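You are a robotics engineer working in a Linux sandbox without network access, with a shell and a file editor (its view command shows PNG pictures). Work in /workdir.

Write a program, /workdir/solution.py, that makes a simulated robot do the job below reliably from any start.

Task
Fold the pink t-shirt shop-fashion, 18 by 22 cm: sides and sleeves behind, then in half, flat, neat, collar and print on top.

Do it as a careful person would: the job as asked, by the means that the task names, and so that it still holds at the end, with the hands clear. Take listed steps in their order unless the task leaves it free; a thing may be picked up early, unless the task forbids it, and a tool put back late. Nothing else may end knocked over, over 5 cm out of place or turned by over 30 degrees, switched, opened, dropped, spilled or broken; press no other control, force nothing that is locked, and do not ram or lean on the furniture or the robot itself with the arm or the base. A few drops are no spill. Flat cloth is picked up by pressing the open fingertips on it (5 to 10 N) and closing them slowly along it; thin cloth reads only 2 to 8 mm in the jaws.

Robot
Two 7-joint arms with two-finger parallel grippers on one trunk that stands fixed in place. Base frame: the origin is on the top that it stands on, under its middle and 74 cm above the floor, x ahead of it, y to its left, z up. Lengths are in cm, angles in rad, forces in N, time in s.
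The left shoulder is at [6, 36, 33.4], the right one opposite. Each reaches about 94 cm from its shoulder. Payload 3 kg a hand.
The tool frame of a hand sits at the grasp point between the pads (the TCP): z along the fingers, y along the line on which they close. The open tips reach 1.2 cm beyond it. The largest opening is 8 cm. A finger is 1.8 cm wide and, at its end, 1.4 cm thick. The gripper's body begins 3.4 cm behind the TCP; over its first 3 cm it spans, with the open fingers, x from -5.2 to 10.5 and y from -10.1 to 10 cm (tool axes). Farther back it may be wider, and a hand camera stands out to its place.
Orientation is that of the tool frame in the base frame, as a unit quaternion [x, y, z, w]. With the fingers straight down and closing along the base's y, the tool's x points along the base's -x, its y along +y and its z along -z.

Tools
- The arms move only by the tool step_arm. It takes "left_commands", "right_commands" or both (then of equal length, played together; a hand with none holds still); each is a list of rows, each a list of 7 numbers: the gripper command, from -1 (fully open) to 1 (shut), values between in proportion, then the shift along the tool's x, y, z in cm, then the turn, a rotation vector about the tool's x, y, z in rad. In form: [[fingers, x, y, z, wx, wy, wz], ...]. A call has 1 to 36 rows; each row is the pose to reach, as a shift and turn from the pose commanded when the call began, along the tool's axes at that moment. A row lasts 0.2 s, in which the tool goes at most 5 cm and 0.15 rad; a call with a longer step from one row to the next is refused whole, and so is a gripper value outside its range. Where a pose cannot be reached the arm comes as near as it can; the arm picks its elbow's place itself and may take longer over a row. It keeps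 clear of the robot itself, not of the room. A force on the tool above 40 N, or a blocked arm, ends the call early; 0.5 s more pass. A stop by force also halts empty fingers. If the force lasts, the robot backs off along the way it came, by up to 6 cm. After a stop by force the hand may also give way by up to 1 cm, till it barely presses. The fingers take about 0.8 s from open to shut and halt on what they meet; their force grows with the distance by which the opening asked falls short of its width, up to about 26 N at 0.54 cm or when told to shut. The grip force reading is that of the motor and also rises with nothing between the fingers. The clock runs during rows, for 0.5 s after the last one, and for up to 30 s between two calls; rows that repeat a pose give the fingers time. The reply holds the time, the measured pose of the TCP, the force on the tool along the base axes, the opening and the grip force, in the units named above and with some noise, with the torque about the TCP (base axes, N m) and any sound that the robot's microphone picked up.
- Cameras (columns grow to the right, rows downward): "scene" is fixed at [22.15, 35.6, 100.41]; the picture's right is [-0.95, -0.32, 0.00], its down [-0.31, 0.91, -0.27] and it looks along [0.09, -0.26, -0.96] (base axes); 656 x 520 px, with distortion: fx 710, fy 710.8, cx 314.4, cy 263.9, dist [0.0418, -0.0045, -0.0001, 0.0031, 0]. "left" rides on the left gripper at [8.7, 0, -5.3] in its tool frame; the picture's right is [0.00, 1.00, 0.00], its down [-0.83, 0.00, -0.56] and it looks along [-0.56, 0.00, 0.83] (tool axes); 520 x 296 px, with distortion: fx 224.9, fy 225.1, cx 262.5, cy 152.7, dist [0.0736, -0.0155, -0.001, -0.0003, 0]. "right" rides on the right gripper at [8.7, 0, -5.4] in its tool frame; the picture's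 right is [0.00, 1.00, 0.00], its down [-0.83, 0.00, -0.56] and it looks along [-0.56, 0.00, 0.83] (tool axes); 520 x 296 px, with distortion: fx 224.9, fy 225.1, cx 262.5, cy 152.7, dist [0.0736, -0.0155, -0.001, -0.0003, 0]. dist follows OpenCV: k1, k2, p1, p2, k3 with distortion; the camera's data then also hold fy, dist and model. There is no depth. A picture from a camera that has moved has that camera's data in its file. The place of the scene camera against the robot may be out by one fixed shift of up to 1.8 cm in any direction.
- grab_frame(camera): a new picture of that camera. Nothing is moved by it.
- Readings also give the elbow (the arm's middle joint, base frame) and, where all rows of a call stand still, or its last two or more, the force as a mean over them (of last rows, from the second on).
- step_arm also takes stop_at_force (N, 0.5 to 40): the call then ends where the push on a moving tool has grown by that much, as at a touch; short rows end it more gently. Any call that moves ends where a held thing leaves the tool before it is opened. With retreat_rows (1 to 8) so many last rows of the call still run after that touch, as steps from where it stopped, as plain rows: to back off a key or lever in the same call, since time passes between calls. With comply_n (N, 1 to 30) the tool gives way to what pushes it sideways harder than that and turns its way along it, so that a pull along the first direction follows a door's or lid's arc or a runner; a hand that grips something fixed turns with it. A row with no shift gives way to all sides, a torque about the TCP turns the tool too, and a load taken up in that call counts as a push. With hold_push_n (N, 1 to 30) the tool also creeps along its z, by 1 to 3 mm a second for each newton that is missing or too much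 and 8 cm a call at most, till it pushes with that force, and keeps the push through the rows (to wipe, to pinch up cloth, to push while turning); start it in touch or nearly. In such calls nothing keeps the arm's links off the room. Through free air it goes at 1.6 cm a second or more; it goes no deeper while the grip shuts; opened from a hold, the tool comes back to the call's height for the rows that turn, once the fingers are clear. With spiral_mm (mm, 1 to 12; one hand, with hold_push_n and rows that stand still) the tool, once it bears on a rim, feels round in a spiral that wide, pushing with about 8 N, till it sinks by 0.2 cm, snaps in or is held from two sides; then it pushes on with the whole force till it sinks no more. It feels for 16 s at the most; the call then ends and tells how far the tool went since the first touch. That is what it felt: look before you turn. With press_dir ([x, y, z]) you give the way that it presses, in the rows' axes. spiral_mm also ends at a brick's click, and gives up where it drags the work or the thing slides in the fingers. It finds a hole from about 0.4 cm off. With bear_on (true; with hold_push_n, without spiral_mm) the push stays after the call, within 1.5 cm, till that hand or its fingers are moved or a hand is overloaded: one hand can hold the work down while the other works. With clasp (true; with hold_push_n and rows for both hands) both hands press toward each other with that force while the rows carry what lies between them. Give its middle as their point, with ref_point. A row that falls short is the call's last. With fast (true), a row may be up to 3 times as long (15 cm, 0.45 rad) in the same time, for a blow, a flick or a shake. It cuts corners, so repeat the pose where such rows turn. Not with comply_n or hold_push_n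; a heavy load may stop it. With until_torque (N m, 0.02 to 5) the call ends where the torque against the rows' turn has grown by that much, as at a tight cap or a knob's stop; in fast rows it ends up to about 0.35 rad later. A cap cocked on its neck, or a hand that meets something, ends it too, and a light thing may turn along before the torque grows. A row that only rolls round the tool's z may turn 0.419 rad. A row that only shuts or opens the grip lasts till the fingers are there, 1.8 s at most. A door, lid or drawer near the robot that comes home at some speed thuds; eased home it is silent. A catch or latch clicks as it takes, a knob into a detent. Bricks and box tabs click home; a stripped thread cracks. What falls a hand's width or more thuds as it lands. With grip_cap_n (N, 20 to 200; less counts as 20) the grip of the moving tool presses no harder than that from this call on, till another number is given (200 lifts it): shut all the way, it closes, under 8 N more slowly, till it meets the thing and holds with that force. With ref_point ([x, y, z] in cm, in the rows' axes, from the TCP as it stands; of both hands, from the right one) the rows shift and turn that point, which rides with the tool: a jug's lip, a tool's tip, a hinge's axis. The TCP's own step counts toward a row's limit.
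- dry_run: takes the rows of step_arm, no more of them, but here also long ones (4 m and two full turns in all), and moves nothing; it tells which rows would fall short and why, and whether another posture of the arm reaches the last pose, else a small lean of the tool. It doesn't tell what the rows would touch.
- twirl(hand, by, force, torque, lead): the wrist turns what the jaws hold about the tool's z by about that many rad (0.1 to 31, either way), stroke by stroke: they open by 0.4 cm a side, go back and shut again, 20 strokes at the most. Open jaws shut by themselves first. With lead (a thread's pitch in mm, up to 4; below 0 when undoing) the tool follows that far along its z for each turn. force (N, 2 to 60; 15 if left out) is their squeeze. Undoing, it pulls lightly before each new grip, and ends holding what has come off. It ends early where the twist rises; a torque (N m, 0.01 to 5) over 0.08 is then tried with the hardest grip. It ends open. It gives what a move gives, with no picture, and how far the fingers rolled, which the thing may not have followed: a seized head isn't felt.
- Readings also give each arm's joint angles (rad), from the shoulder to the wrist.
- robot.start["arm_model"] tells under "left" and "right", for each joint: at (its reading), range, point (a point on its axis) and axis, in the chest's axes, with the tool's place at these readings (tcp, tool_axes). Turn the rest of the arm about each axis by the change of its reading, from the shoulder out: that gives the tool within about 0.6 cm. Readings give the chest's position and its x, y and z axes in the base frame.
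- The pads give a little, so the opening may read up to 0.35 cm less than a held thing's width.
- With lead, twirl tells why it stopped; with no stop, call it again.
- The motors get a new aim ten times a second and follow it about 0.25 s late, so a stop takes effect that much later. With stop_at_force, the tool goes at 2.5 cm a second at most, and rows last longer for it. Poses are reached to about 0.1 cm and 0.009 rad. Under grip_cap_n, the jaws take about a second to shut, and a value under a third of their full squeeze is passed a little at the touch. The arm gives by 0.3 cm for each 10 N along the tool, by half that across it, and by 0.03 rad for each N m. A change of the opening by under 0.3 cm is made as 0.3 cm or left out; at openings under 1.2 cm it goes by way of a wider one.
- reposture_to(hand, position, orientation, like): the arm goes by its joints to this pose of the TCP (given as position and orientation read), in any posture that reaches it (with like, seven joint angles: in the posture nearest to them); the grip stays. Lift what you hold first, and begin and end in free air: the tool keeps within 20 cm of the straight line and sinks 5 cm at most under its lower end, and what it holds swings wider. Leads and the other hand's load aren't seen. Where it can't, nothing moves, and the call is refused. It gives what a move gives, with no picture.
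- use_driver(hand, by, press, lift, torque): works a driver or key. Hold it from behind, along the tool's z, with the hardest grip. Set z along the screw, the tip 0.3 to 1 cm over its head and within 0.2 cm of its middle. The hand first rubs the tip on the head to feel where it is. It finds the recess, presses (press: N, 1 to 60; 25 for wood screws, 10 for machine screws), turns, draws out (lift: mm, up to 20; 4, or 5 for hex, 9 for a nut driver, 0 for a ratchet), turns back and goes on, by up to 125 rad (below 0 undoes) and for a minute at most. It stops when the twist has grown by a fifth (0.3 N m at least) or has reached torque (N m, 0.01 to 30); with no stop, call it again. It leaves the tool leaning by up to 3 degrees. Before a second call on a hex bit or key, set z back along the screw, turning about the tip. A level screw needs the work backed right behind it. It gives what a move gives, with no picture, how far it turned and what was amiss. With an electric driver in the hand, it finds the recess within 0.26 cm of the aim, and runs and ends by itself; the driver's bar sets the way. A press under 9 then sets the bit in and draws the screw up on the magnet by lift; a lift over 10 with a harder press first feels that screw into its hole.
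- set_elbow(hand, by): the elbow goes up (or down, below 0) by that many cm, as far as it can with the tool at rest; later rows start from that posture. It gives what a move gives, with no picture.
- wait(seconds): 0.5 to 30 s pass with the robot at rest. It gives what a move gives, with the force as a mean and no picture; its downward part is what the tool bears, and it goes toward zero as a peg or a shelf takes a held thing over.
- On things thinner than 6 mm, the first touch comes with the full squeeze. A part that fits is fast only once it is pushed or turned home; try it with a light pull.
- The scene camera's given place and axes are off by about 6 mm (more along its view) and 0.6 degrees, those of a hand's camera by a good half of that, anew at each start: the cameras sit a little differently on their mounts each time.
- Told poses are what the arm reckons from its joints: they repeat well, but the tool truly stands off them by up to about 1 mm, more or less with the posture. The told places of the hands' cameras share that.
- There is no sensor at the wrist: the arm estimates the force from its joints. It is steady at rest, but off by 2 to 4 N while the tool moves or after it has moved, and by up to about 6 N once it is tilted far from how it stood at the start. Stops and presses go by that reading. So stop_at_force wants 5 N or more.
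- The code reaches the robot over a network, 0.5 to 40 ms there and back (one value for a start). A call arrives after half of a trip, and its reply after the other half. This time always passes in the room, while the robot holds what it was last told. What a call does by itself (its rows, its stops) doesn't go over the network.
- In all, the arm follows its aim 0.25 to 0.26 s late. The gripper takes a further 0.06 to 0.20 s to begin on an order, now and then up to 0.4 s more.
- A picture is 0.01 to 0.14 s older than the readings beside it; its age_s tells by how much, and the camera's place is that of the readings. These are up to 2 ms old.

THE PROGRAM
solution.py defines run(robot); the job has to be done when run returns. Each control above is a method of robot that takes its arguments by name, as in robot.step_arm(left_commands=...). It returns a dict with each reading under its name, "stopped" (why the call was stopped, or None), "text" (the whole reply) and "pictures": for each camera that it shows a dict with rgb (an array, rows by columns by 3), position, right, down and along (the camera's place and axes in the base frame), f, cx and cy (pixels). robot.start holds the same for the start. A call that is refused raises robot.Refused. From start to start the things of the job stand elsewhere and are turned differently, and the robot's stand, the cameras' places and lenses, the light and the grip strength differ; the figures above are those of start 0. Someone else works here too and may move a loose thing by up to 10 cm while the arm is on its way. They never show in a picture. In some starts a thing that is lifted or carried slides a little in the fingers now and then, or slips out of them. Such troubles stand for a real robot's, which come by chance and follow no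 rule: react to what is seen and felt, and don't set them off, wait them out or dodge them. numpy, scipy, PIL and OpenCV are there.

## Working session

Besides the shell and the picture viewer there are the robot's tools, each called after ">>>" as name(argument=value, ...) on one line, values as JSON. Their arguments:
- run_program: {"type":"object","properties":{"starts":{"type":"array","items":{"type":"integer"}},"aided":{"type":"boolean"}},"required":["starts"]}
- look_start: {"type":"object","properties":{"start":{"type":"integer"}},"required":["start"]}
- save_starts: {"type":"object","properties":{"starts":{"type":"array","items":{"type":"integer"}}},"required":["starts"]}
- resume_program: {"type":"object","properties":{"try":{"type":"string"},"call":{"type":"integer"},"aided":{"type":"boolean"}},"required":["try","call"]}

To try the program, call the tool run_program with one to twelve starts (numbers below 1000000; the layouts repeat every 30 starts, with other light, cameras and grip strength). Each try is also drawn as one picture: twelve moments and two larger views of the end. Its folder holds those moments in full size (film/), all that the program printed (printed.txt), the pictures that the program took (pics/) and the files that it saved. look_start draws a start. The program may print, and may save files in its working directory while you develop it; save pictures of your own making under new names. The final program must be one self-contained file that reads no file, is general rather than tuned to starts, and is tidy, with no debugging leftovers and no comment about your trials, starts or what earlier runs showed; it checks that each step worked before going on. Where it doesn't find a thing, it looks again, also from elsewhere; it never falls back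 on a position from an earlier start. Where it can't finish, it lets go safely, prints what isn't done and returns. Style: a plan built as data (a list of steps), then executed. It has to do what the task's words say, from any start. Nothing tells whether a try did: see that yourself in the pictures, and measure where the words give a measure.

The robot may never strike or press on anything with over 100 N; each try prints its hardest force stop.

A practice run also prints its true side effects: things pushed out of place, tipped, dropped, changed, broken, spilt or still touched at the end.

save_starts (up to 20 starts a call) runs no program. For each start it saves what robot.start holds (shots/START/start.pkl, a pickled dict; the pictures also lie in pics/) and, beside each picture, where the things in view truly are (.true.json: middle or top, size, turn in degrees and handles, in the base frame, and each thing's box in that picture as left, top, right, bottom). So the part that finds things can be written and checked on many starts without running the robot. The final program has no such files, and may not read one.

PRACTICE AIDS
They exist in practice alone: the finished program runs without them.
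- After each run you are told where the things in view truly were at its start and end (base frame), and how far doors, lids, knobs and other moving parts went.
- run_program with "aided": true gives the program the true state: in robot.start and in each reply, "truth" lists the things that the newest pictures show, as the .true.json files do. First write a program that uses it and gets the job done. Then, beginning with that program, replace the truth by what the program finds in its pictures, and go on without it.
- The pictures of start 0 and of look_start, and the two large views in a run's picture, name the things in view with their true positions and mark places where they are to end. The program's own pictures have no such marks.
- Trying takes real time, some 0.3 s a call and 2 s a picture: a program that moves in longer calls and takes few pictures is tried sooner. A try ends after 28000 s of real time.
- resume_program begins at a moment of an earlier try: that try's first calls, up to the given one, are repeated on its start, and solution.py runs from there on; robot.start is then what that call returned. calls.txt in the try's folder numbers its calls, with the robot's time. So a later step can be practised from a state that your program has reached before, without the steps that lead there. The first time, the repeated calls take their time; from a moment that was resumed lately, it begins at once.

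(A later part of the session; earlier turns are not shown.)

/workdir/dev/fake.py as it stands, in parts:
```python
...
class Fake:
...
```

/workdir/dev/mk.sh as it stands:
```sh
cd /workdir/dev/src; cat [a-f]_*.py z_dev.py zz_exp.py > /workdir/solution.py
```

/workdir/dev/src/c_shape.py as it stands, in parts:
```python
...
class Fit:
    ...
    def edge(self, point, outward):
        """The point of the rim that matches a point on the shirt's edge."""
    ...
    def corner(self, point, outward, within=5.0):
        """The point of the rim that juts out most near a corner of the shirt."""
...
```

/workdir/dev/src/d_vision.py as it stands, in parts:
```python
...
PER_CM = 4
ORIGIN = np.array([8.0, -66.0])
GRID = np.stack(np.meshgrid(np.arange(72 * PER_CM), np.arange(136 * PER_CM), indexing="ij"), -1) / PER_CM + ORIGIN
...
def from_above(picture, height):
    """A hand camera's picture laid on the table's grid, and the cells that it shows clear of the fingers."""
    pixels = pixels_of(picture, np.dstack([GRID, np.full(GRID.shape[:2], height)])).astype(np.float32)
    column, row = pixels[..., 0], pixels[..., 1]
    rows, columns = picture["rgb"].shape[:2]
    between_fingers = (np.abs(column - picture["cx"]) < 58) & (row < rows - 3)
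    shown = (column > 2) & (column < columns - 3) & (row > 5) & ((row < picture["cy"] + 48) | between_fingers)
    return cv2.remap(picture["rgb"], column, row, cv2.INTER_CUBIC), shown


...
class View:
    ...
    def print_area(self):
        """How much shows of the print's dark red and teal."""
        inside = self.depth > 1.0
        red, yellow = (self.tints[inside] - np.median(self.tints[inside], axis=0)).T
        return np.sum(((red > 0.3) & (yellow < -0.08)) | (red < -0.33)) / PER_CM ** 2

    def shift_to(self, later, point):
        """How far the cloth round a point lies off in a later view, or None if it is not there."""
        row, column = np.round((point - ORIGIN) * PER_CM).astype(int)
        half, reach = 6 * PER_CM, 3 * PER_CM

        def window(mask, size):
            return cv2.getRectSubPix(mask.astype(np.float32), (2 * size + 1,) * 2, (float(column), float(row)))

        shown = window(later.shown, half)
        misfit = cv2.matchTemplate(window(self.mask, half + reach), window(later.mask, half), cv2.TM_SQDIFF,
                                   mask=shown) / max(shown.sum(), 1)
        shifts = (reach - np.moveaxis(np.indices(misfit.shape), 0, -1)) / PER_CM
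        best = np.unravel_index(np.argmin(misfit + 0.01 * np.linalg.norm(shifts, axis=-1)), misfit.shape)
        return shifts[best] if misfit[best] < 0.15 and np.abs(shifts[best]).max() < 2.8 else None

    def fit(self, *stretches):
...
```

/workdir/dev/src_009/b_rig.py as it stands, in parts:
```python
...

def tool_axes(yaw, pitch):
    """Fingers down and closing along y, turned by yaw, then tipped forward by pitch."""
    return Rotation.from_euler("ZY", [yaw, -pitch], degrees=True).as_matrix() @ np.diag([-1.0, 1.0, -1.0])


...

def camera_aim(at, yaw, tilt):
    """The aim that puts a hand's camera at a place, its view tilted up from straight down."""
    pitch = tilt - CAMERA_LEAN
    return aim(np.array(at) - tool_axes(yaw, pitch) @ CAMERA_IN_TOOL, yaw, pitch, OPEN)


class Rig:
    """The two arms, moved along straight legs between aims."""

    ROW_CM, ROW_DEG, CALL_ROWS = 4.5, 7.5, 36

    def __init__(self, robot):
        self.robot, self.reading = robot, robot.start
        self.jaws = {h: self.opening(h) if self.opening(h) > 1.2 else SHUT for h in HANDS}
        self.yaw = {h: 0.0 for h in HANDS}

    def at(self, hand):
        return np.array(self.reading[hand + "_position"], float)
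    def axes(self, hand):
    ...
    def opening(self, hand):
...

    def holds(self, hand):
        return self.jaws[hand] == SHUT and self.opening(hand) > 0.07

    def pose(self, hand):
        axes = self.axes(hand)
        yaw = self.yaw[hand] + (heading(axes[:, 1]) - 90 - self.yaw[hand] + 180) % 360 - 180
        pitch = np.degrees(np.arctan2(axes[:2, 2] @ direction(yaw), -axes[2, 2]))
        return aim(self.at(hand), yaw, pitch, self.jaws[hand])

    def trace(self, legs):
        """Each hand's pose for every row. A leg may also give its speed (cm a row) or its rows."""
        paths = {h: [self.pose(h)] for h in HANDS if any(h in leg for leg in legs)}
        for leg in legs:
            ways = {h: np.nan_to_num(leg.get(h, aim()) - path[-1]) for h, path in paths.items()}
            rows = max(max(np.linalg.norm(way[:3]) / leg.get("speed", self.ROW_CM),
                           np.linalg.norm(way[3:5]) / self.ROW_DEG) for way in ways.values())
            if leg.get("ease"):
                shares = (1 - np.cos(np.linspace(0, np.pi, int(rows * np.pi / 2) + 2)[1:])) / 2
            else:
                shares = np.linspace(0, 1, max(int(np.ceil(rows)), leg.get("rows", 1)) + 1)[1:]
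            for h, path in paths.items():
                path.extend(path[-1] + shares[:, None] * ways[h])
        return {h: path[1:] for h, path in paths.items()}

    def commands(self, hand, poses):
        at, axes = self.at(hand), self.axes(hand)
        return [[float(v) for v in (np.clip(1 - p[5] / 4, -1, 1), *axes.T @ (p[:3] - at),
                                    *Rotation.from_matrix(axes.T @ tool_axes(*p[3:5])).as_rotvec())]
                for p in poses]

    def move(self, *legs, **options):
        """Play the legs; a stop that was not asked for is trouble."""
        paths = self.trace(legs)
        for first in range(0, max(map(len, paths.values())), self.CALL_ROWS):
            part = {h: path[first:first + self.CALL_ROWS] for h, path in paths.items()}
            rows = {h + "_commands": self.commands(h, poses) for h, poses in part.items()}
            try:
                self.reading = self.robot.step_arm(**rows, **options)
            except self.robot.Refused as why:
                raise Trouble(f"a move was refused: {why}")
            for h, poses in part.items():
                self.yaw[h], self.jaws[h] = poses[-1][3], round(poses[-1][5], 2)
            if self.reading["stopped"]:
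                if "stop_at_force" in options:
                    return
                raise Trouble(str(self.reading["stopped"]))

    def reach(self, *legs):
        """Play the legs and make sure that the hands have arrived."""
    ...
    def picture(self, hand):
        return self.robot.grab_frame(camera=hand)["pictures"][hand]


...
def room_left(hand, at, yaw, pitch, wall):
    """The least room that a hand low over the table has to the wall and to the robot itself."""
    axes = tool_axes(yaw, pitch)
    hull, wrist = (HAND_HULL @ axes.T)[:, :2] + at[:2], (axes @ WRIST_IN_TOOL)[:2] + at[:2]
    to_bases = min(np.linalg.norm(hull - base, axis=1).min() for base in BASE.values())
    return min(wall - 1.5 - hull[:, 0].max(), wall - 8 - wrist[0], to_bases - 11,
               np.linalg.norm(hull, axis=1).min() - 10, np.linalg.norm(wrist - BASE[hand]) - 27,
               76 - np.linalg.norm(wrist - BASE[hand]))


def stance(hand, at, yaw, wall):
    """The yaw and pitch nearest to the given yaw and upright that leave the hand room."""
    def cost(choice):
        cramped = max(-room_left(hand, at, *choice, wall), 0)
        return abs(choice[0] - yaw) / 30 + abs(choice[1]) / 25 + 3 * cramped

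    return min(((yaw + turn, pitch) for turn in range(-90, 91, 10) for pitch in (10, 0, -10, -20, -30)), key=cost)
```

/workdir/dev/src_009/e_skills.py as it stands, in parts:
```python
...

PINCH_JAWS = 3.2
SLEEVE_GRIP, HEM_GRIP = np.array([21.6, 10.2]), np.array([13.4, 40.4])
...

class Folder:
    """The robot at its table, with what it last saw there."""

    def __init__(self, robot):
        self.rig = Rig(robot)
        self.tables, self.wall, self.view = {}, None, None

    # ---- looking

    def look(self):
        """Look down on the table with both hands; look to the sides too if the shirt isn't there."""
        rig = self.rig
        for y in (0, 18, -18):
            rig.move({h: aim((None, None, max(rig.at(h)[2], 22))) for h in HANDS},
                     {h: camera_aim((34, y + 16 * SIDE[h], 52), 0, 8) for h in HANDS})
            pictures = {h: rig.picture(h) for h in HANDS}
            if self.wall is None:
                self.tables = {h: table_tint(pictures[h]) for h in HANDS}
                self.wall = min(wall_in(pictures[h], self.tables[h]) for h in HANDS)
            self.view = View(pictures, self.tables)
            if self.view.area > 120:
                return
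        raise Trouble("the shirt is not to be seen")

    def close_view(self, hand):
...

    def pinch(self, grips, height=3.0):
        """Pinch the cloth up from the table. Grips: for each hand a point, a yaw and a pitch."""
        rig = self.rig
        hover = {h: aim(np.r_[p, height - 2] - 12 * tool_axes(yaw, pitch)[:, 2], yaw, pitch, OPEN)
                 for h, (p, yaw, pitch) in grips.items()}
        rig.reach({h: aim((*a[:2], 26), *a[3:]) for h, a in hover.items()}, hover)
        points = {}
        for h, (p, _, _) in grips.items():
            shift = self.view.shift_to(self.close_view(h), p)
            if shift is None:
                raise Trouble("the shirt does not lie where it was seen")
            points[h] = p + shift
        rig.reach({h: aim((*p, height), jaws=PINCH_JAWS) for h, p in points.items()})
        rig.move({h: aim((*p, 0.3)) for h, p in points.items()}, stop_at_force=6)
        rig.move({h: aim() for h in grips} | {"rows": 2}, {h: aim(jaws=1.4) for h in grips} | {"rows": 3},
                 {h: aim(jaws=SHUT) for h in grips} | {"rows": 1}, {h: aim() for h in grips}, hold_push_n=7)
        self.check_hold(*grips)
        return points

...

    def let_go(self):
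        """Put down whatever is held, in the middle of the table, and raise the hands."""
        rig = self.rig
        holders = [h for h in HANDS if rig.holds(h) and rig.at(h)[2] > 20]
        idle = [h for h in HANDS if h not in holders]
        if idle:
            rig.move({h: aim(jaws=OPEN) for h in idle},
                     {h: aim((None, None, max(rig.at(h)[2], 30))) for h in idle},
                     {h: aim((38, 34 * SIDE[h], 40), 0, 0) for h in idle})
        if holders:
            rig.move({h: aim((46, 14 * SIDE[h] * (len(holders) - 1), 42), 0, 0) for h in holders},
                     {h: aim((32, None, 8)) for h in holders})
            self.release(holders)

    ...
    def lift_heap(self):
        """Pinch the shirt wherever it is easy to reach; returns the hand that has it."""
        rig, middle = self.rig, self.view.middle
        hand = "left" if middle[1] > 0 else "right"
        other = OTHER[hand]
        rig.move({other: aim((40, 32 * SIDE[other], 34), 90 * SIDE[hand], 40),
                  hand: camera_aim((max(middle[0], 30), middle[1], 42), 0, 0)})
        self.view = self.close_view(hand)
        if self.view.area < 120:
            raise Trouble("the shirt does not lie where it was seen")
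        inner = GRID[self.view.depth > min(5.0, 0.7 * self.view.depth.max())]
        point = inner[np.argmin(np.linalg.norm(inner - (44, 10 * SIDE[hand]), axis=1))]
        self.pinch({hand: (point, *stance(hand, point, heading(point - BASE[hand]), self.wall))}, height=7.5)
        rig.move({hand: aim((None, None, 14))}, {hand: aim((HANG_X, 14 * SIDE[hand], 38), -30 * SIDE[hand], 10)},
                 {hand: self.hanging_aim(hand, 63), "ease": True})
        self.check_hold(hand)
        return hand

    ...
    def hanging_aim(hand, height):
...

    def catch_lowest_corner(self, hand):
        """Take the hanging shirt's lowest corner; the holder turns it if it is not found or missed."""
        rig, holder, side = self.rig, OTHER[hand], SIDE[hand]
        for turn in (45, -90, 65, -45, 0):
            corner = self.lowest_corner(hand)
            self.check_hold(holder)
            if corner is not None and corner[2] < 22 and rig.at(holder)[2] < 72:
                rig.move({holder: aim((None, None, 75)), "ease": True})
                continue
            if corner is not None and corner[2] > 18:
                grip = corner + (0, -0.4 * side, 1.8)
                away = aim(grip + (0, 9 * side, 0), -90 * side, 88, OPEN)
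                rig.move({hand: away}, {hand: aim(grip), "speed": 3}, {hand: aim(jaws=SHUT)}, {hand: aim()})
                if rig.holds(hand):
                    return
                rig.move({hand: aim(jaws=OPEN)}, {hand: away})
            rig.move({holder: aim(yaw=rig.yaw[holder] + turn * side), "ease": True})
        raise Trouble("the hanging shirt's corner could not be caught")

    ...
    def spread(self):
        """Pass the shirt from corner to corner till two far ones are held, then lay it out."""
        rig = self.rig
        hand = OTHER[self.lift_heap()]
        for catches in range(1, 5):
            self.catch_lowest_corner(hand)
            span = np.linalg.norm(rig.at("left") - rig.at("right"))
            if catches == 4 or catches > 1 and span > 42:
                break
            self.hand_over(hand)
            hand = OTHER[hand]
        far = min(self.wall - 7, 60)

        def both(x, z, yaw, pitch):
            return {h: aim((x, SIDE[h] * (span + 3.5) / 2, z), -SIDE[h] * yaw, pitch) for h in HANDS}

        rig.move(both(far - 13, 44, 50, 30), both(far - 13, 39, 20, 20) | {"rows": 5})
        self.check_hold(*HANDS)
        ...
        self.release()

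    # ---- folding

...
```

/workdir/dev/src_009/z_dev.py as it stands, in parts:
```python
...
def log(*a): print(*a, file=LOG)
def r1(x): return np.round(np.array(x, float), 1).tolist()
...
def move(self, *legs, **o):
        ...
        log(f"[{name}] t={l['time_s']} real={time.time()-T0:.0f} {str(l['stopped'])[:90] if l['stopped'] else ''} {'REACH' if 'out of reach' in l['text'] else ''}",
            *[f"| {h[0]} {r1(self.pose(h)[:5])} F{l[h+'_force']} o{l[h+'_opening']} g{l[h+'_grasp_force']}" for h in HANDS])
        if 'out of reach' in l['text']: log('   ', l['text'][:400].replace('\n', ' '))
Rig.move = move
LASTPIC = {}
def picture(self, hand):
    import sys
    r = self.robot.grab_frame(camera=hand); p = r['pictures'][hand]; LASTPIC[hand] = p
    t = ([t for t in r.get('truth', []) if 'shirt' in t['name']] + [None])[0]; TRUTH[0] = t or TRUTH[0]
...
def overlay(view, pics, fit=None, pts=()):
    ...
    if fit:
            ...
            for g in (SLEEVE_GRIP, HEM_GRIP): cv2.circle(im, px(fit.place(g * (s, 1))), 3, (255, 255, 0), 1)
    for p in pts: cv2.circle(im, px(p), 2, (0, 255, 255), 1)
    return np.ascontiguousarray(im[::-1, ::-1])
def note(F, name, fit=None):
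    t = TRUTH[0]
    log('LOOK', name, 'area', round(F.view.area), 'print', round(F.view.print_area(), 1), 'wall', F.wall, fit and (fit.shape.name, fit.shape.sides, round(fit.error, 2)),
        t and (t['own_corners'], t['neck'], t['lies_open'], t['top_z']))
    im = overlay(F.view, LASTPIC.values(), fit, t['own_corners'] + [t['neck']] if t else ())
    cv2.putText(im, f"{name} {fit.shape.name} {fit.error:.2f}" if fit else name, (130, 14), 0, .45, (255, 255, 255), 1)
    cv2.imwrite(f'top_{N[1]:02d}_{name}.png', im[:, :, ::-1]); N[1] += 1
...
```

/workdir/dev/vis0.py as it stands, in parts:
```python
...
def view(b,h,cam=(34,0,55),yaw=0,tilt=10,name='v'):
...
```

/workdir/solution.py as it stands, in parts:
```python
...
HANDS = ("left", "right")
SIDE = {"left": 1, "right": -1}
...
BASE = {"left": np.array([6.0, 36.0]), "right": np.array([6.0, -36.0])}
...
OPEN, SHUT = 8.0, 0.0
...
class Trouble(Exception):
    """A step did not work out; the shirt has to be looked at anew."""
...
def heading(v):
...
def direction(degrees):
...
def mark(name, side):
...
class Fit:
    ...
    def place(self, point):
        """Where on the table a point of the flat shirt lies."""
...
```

View /workdir/dev/v.png

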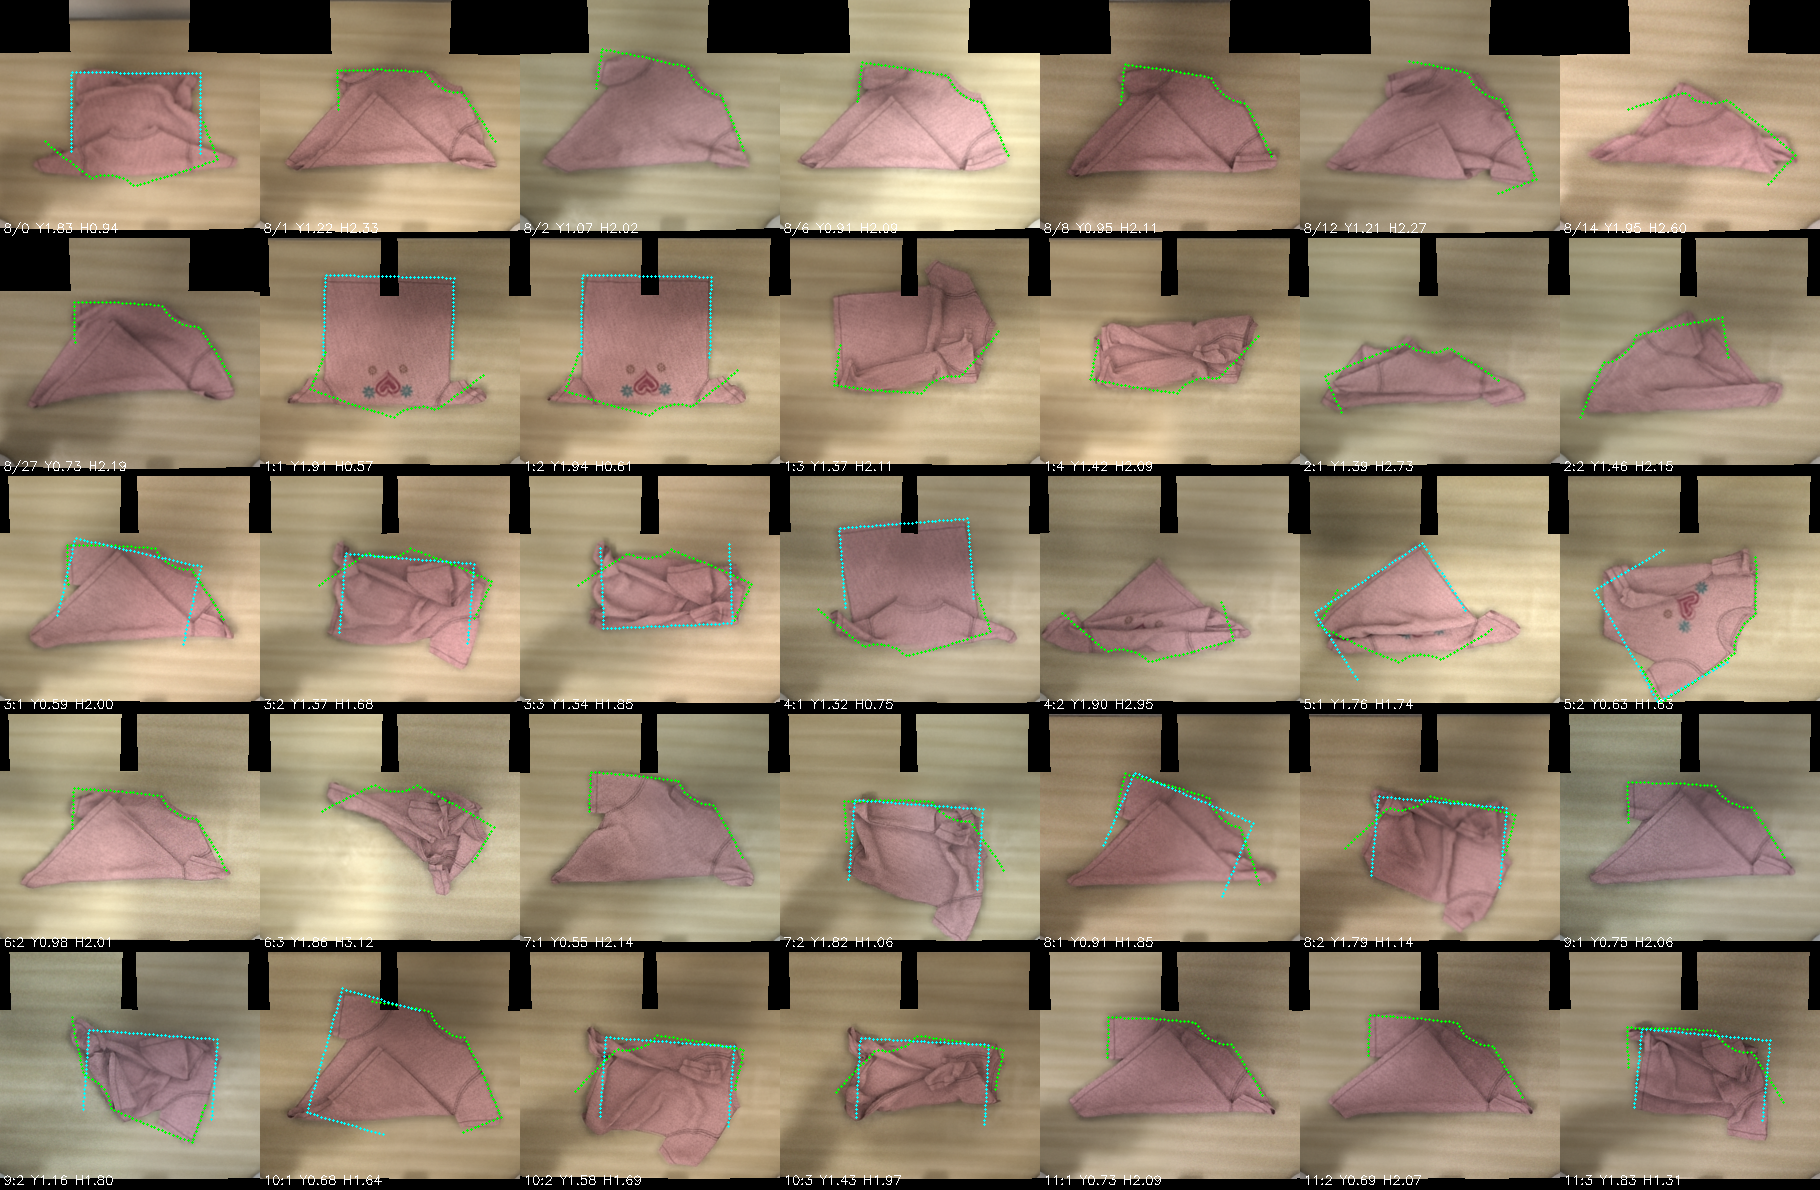

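```bash
cd /workdir/dev/src; python3 - <<'E'
p='b_rig.py'; s=open(p).read()
i=s.index('def tool_axes'); j=s.index('def camera_aim')
s=s[:i]+'''def tool_axes(yaw, pitch, roll=0.0):
    """Fingers down and closing along y, turned by yaw, tipped to the left by roll and forward by pitch."""
    return Rotation.from_euler("ZXY", [yaw, roll, -pitch], degrees=True).as_matrix() @ np.diag([-1.0, 1.0, -1.0])


def aim(at=None, yaw=None, pitch=None, jaws=None, roll=0.0):
    """A hand's aim: x, y, z, yaw, pitch, roll and opening. What is left out stays as it is."""
    return np.array([*((None,) * 3 if at is None else at), yaw, pitch, None if pitch is None else roll, jaws], float)


'''+s[j:]
s=s.replace('''        pitch = np.degrees(np.arctan2(axes[:2, 2] @ direction(yaw), -axes[2, 2]))
        return aim(self.at(hand), yaw, pitch, self.jaws[hand])''','''        pitch = heading((-axes[:2, 0] @ direction(yaw), axes[:2, 2] @ direction(yaw)))
        return aim(self.at(hand), yaw, pitch, self.jaws[hand], np.degrees(np.arcsin(axes[2, 1])))''')
s=s.replace("np.linalg.norm(way[3:5]) / self.ROW_DEG","np.linalg.norm(way[3:6]) / self.ROW_DEG").replace("1 - p[5] / 4","1 - p[6] / 4").replace("tool_axes(*p[3:5])","tool_axes(*p[3:6])").replace("round(poses[-1][5], 2)","round(poses[-1][6], 2)")
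s=s.replace("4.5, 7.5, 36","4.5, 7.0, 36")
s=s.replace('''    def holds(self, hand):
        return self.jaws[hand] == SHUT and self.opening(hand) > 0.07''','''    def holds(self, hand, least=0.03):
        return self.jaws[hand] == SHUT and self.opening(hand) > least''')
s=s.replace('''        return self.robot.grab_frame(camera=hand)["pictures"][hand]''','''        return {**self.robot.grab_frame(camera=hand)["pictures"][hand], "open": self.jaws[hand] == OPEN}''')
s=s.replace('''np.linalg.norm(hull, axis=1).min() - 10, np.linalg.norm(wrist - BASE[hand]) - 27,''','''np.linalg.norm(hull, axis=1).min() - 9.5, np.linalg.norm(wrist - BASE[hand]) - 26,''')
s=s.replace("to_bases - 11","to_bases - 10.5").replace("wall - 1.5 - hull","wall - 1.0 - hull").replace("for pitch in (10, 0, -10, -20, -30)","for pitch in (15, 0, -10, -20, -30)")
open(p,'w').write(s)

p='d_vision.py'; s=open(p).read()
s=s.replace('''(np.abs(column - picture["cx"]) < 58) & (row < rows - 3)''','''(np.abs(column - picture["cx"]) < 58) & (row < rows - 3) & picture.get("open", True)''')
s=s.replace('''        red, yellow = (self.tints[inside] - np.median(self.tints[inside], axis=0)).T
        return np.sum(((red > 0.3) & (yellow < -0.08)) | (red < -0.33)) / PER_CM ** 2''','''        red, yellow = (self.tints[inside] - np.median(self.tints[inside], axis=0)).T
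        return np.sum((np.abs(red) > 0.15) & (yellow < 0.1)) / PER_CM ** 2''')
open(p,'w').write(s)

p='e_skills.py'; s=open(p).read()
i=s.index('PINCH_JAWS = '); j=s.index('class Folder')
s=s[:i]+'''PINCH_JAWS = 3.8
HANG_X = 40.0
P = dict(inset=1.8, plough=3.5, shoulder=12.0)


@dataclass
class Grip:
    """A pinch: the inner finger is set on the cloth and stays there, the outer one sweeps up to it."""
    point: np.ndarray
    outward: np.ndarray
    yaw: float = 0.0
    pitch: float = 0.0

    @classmethod
    def at_edge(cls, edge, outward, inset):
        return cls(edge - (inset + PINCH_JAWS / 2) * outward, outward)

    @property
    def middle(self):
        return self.point + PINCH_JAWS / 2 * self.outward


def shared_out(grips):
    """Two grips by the hand that takes each."""
    return dict(zip(HANDS, sorted(grips, key=lambda grip: -heading(grip.point))))


'''+s[j:]
s=s.replace("camera_aim((34, y + 16 * SIDE[h], 52), 0, 8)","camera_aim((35, y + 14.5 * SIDE[h], 57), 0, 11)")
i=s.index('    def pinch('); j=s.index('    def let_go')
s=s[:i]+'''    def settle_stance(self, hand, grip, yaw):
        """Close the grip along its outward line, with the yaw nearest to the given one that has room."""
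        square = yaw + (heading(grip.outward) - yaw) % 180 - 90
        grip.yaw, grip.pitch = stance(hand, grip.middle, square, self.wall)
        closing = direction(grip.yaw + 90)
        middle, grip.outward = grip.middle, closing * np.sign(closing @ grip.outward + 1e-6)
        grip.point = middle - PINCH_JAWS / 2 * grip.outward

    def pinch(self, grips, height=3.0):
        """Pinch the cloth up from the table, after a close look at each place."""
        rig = self.rig
        hover = {h: aim(np.r_[g.middle, height - 2] - 12 * tool_axes(g.yaw, g.pitch)[:, 2], g.yaw, g.pitch, OPEN)
                 for h, g in grips.items()}
        rig.reach({h: a + (0, 0, 10, 0, 0, 0, 0) for h, a in hover.items()}, hover)
        for h, grip in grips.items():
            shift = self.view.shift_to(self.close_view(h), grip.middle)
            if shift is None:
                raise Trouble("the shirt does not lie where it was seen")
            grip.point = grip.point + shift
        rig.reach({h: aim((*g.middle, height), jaws=PINCH_JAWS) for h, g in grips.items()})
        rig.move({h: aim((*g.middle, 0.3)) for h, g in grips.items()}, stop_at_force=6)
        rig.move({h: aim() for h in grips} | {"rows": 2},
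                 {h: aim((*g.point + 0.7 * g.outward, None), jaws=1.4) for h, g in grips.items()} | {"rows": 4},
                 {h: aim((*g.point, None), jaws=SHUT) for h, g in grips.items()},
                 {h: aim() for h in grips}, hold_push_n=7)
        self.check_hold(*grips)

    def check_hold(self, *hands):
        for hand in hands:
            if not self.rig.holds(hand):
                raise Trouble(f"the {hand} hand has no cloth")

    def release(self, hands=HANDS, wipe=(0, 0)):
        """Open, wipe the edge that was held out flat, and rise."""
        rig = self.rig
        ends = {h: rig.at(h) + (*wipe, 0) for h in hands}
        rig.move({h: aim(jaws=3.0) for h in hands},
                 {h: aim(ends[h]) for h in hands} | {"speed": 1.2},
                 {h: aim(ends[h] + (0, 0, 4)) for h in hands} | {"speed": 2},
                 {h: aim(ends[h] + (0, 0, 12)) for h in hands})

'''+s[j:]
s=s.replace('''        self.pinch({hand: (point, *stance(hand, point, heading(point - BASE[hand]), self.wall))}, height=7.5)
''','''        bearing = heading(point - BASE[hand])
        grip = Grip.at_edge(point, direction(bearing + 90), 0)
        self.settle_stance(hand, grip, bearing)
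        self.pinch({hand: grip}, height=7.5)
''')
s=s.replace('''        for turn in (45, -90, 65, -45, 0):
''','''        for turn, thickest in ((45, 0.3), (-90, 0.3), (65, 0.45), (-45, 0.45), (0, 1.0)):
''').replace('''-90 * side, 88, OPEN)''','''-90 * side, 88, 6.5)''').replace('''                if rig.holds(hand):
                    return
                rig.move({hand: aim(jaws=OPEN)}, {hand: away})''','''                if rig.holds(hand, 0.1) and not (single and rig.holds(hand, thickest)):
                    return
                rig.move({hand: aim(jaws=OPEN)}, {hand: away})''').replace("def catch_lowest_corner(self, hand):","def catch_lowest_corner(self, hand, single):").replace("self.catch_lowest_corner(hand)","self.catch_lowest_corner(hand, single=catches > 1)")
s=s.replace("self.hanging_aim(hand, 63)","self.hanging_aim(hand, 67)")
s=s[:s.index('    # ---- folding')]+'''    # ---- laying flat

    def lay_by_shoulders(self, fit):
        places = [(P['shoulder'] * side, (P['shoulder'] - 5.4) / 2) for side in (1, -1)]
        grips = [Grip.at_edge(fit.edge(p, (np.sign(p[0]), -2)), fit.way((0, -1)), P['inset']) for p in places]
        self.lay_face_down(grips, places[0][1] + P['inset'] + PINCH_JAWS / 2)

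    def lay_by_hem(self, fit):
        grips = [Grip.at_edge(fit.edge((14.0 * side, LENGTH), (0, 1)), fit.way((0, 1)), P['inset']) for side in (1, -1)]
        self.lay_face_down(grips, P['inset'] + PINCH_JAWS / 2)

    def lay_face_down(self, grips, stub):
        """Lift the shirt by one end, a stub short of it, and draw it down on its face, straight ahead."""
        rig, grips = self.rig, shared_out(grips)
        line = grips["left"].point - grips["right"].point
        beyond = grips["left"].outward @ direction(heading(line) - 90) < 0
        travel = -1 if beyond != (self.view.print_area() > 5) else 1
        middle = np.clip(self.wall - 31, 37.5, 40)
        first = np.clip(middle - travel * (LENGTH / 2 + 2), 14, self.wall - 4.5)
        last = min(middle + travel * (LENGTH / 2 - stub), self.wall - 8.5)
        top = LENGTH - stub + 4.5
        for hand, grip in grips.items():
            self.settle_stance(hand, grip, heading(line) - 90 - 90 * SIDE[hand])
        self.pinch(grips)
        half = np.linalg.norm(grips["left"].point - grips["right"].point) / 2 + 0.4

        def both(x, z, tip):
            return {h: aim((x, SIDE[h] * half, z), -90 * SIDE[h], 0, roll=SIDE[h] * tip) for h in HANDS}

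        ready = both(first + 13 * travel, top + 2, 35 if travel < 0 else -20)
        rig.move({h: aim((None, None, 8)) for h in HANDS}, ready, ready | {"rows": 6})
        self.check_hold(*HANDS)
        rig.move(both(first, top, 50 if travel < 0 else -35), both(last, 3.0, 0 if travel < 0 else 20))
        self.check_hold(*HANDS)
        self.release(wipe=(np.clip(travel * P['plough'], 18 - last, self.wall - 9.5 - last), 0))

    # ---- folding

    def fold_side(self, fit, side, line):
        """Turn one side and its sleeve over onto the back; line is the fold's distance from the middle."""
        rig, outward = self.rig, fit.way((side, 0))
        tip = fit.corner(mark("tip", side), (side, -0.25)) + fit.way((0, 0.5))
        hem = fit.edge(mark("corner", side) - (0, 2.2), (side, 0))
        grips = shared_out([Grip.at_edge(tip, outward, P['inset'] + 0.6), Grip.at_edge(hem, outward, P['inset'])])
        for hand, grip in grips.items():
            self.settle_stance(hand, grip, 0)
        self.pinch(grips)
        radius = {h: (g.point - fit.place((0, 0))) @ outward - line - 0.4 for h, g in grips.items()}
        legs = []
        for share in np.linspace(0, 1, 11)[1:]:
            cos, sin = direction(180 * share)
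            legs.append({h: aim((*g.point - radius[h] * (1 - cos) * outward,
                                 1.8 + share * (0.8 + radius[h] / 12) + 0.8 * radius[h] * sin)) for h, g in grips.items()})
        rig.move(*legs)
        self.check_hold(*HANDS)
        self.release(wipe=-P['plough'] * outward)

    def fold_in_half(self, middle, down):
        """Take the strip by its shoulders and turn the collar's half over onto the hem's."""
        rig, across = self.rig, direction(heading(down) + 90)
        tops = [middle + u * across - self.view.reach(middle + u * across, -down, 1.0) * down for u in (7, -7)]
        grips = shared_out([Grip.at_edge(top, -down, 1.6) for top in tops])
        for hand, grip in grips.items():
            grip.yaw, grip.pitch = (heading(down) + 90) % 180 - 90 - 90 * SIDE[hand], 10
        stub = self.view.reach(middle, -down, 8) + (np.mean([g.point for g in grips.values()], axis=0) - middle) @ down
        end = middle + (self.view.reach(middle, down, 6) - stub) * down
        drag = max(end[0] - (self.wall - 13), 0)
        self.pinch(grips)
        start = np.mean([g.point for g in grips.values()], axis=0)

        def both(centre, z):
            return {h: aim((*g.point - start + centre, z)) for h, g in grips.items()} | {"speed": 3}

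        radius = ((end - start) @ down - drag) / 2
        legs = [both(start, 5 + 4.5 * np.sqrt(drag))] if drag else [both(start + 0.3 * radius * down, 0.7 * radius)]
        rig.move(*legs, both(start + radius * down, 16), both(start + 1.4 * radius * down, 15))
        self.check_hold(*HANDS)
        close = View({h: rig.picture(h) for h in HANDS}, self.tables)
        under = start + 1.4 * radius * down
        end = end + ((under - end) @ down + close.reach(under, down, 6) - stub) * down
        rig.move(both(end - 3 * down, 9), both(end, 4.2))
        self.check_hold(*HANDS)
        self.release(wipe=down * min(P['plough'], self.wall - 11 - end[0]))
'''
open(p,'w').write(s)

p='d_vision.py'; s=open(p).read()
s=s.replace('''    def shift_to(self''','''    def reach(self, start, way, half_width):
        """How far the cloth reaches from a place, over a band of lines along one way."""
        cells = GRID[self.mask] - start
        ahead, aside = cells @ way, cells @ direction(heading(way) + 90)
        lines = [ahead[np.abs(aside - u) < 0.3] for u in np.arange(-half_width, half_width + 0.1, 0.5)]
        ends = [line.max() for line in lines if len(line)]
        if not ends:
            raise Trouble("the shirt does not lie where it was seen")
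        return np.percentile(ends, 70)

    def shift_to(self''')
open(p,'w').write(s)

p='z_dev.py'; s=open(p).read()
s=s.replace("r1(self.pose(h)[:5])","r1(self.pose(h)[:6])").replace("p = r['pictures'][hand];","p = {**r['pictures'][hand], 'open': self.jaws[hand] == OPEN};")
i=s.index("    if fit:"); j=s.index("    for p in pts")
s=s[:i]+'''    if fit:
        for p in fit.place(fit.own[::2]): im[tuple(np.clip(px(p)[::-1], 0, np.array(im.shape[:2]) - 1))] = (0, 255, 0)
'''+s[j:]
s=s.replace("fit and (fit.shape.name, fit.shape.sides, round(fit.error, 2))","fit and round(float(fit.error), 2)").replace('f"{name} {fit.shape.name} {fit.error:.2f}" if fit else name','f"{name} {fit.error if fit else 0:.2f} A{F.view.area:.0f} z{t and t[\'top_z\']}"')
s=s.replace('''if 'out of reach' in l['text']: log('   ', l['text'][:400].replace('\\n', ' '))''','''if 'out of reach' in l['text']: log('   ', *[x[:260] for x in l['text'].split('\\n') if 'out of reach' in x])''')
open(p,'w').write(s)
E
cat > zz_exp.py <<'E'


def synth(F, pts, x0, flip):
    V = View.__new__(View); pts = np.array(pts, float)
    xy = np.c_[x0 + (44 - pts[:, 1] if flip else pts[:, 1]), pts[:, 0]]
    m = np.zeros(GRID.shape[:2], np.uint8); cv2.fillPoly(m, [np.round((xy - ORIGIN) * PER_CM)[:, ::-1].astype(np.int32)], 1)
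    V.mask = m > 0; V.area = m.sum() / 16; V.shift_to = lambda a, b: np.zeros(2); V.print_area = lambda: 0; F.view = V; return V


def run(robot):
    global View
    F = Folder(robot); F.look(); F.check_hold = lambda *h: None; F.close_view = lambda h: None
    mv = F.rig.move
    F.rig.move = lambda *l, **o: None if 'hold_push_n' in o else mv(*l, **o)
    flip = robot.start['left_position'][1] > 50.5
    x0 = np.clip(F.wall - 31, 37.5, 40) - 22; log('CASE', F.wall, flip, x0); V0 = View
    home = lambda: F.rig.move({h: camera_aim((35, 14.5 * SIDE[h], 57), 0, 11) for h in HANDS})
    def half():
        global View
        V = synth(F, [(9, 2), (5.4, 0), (0, 1.6), (-5.4, 0), (-9, 2), (-9, 44), (9, 44)], x0, flip)
        W = synth(F, [(9, 2), (-9, 2), (-9, 44), (9, 44)], x0 - (0 if flip else max(x0 + 40 - (F.wall - 13), 0)), flip); F.view = V
        View = lambda *a: W
        F.fold_in_half(np.array([x0 + 22, 0]), np.array([-1. if flip else 1., 0]))
    for name, job in (('sh', lambda: F.lay_by_shoulders(synth(F, WHOLE, x0, flip).fit(*YOKES))), ('hem', lambda: F.lay_by_hem(synth(F, WHOLE, x0, flip).fit(HEM_END))),
                      ('s1', lambda: F.fold_side(synth(F, WHOLE, x0, flip).fit(WHOLE), 1, 9)), ('s2', lambda: F.fold_side(synth(F, WHOLE, x0, flip).fit(WHOLE), -1, 9)), ('half', half)):
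        log('JOB', name)
        try: job()
        except Trouble as e: log('TROUBLE', e); F.rig.move({h: aim((None, None, 20)) for h in HANDS})
        home()
E
cd ..; sh mk.sh; cat > t2.py <<'E'
exec(open('/workdir/dev/fake.py').read())
G={}; exec(open('/workdir/solution.py').read(),G)
pk=lambda f:{k:v for k,v in pickle.load(open(f,'rb')).items()}
for st in (0,1,2,7):
    R=Fake(st); d=f'../runs/009_start{st}/'; c={**pk(d+'snap_000_look.pkl'),**pk(d+'snap_001_look.pkl')}
    R.grab_frame=lambda camera:{'pictures':c}
    print('start',st,R.start['left_position']); G['run'](R)
E
rm -f log.txt; python3 t2.py 2>&1 | tail -40; grep -E "CASE|TROUBLE" log.txt; rm -f snap_*.pkl
```

```text
start 0 [39.43, 55.94, 33.64]
  IK 35.4 left [22.9 14.4 22.2] 7.8 [-0.44 -0.31  1.1   2.7  -2.58 -0.56  2.06]
  IK 35.4 left [27.8 14.4 29.4] 15.9 [-0.51 -0.34  0.96  2.69 -2.48 -0.56  2.06]
  IK 35.4 left [32.7 14.5 36.7] 24.0 [-0.56 -0.34  0.83  2.67 -2.33 -0.56  2.06]
  IK 35.4 left [37.6 14.5 43.9] 31.8 [-0.5  -0.3   0.63  2.65 -2.13 -0.56  2.06]
  IK 35.4 left [40.9 14.5 48.7] 36.6 [-0.28 -0.24  0.37  2.66 -1.93 -0.56  2.06]
  IK 35.4 right [ 22.9 -14.4  22.2] 7.8 [-0.44 -0.31  1.1   2.7  -2.58 -0.56  2.06]
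  IK 35.4 right [ 27.8 -14.4  29.4] 15.8 [-0.51 -0.34  0.96  2.69 -2.48 -0.56  2.06]
  IK 35.4 right [ 32.7 -14.5  36.7] 24.0 [-0.56 -0.34  0.83  2.67 -2.33 -0.56  2.06]
  IK 35.4 right [ 37.6 -14.5  43.9] 31.8 [-0.5  -0.3   0.63  2.65 -2.13 -0.56  2.06]
  IK 35.4 right [ 40.9 -14.5  48.7] 36.6 [-0.28 -0.24  0.37  2.66 -1.93 -0.56  2.06]
  IK 38.7 left [35.1 14.4 41.6] 30.9 [-0.37 -0.24  0.49  2.79 -1.92 -0.56  2.06]
  IK 38.7 left [29.4 14.3 34.6] 25.0 [-0.53 -0.25  0.69  2.91 -1.89 -0.56  2.06]
  IK 38.7 left [23.6 14.3 27.5] 19.0 [-0.7  -0.27  0.96  3.02 -1.82 -0.56  2.06]
  IK 38.7 left [19.7 14.2 19.5] 13.0 [-1.15 -0.3   1.54  3.02 -1.7  -0.56  2.06]
  IK 38.7 left [19.7 14.2 12.8] 8.5 [-2.32 -0.11  2.84  3.02 -1.53 -0.2   2.06]
  IK 38.7 right [42.9 -4.5 41.7] 31.2 [-0.84 -0.17  1.13  2.58 -1.69 -0.56  2.06]
  IK 42.0 left [17.7 14.2  3. ] 2.2 [-2.2  -0.35  2.84  2.92 -1.41 -0.22  2.06]
  IK 43.1 left [17.7 14.2  0.3] 1.0 [-2.17 -0.45  2.84  2.87 -1.39 -0.25  2.06]
  IK 43.8 left [17.7 11.1  3.9] 3.6 [-2.11 -0.34  2.84  2.91 -1.32 -0.23  2.06]
  IK 43.8 left [17.7  8.6  4.6] 4.6 [-2.04 -0.34  2.84  2.89 -1.25 -0.24  2.06]
  IK 43.8 left [17.7  6.8  3.4] 4.7 [-1.99 -0.39  2.84  2.85 -1.19 -0.26  2.06]
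  IK 43.8 left [17.7  6.7  2.8] 4.5 [-1.98 -0.41  2.84  2.83 -1.19 -0.27  2.06]
  IK 46.3 left [17.7  4.3  2.8] 5.3 [-1.93 -0.43  2.84  2.8  -1.13 -0.27  2.06]
  IK 46.3 left [17.6  3.2  6.8] 7.3 [-1.9  -0.3   2.84  2.86 -1.1  -0.23  2.06]
start 1 [45.58, 47.75, 36.15]
Traceback (most recent call last):
  File "/workdir/dev/t2.py", line 7, in <module>
    print('start',st,R.start['left_position']); G['run'](R)
                                                ~~~~~~~~^^^
  File "<string>", line 783, in run
  File "<string>", line 780, in <lambda>
  File "<string>", line 760, in synth
TypeError: function.__new__(X): X is not a type object (function)
CASE 62.0 True 15.5
CASE 66.5 False 15.5
```

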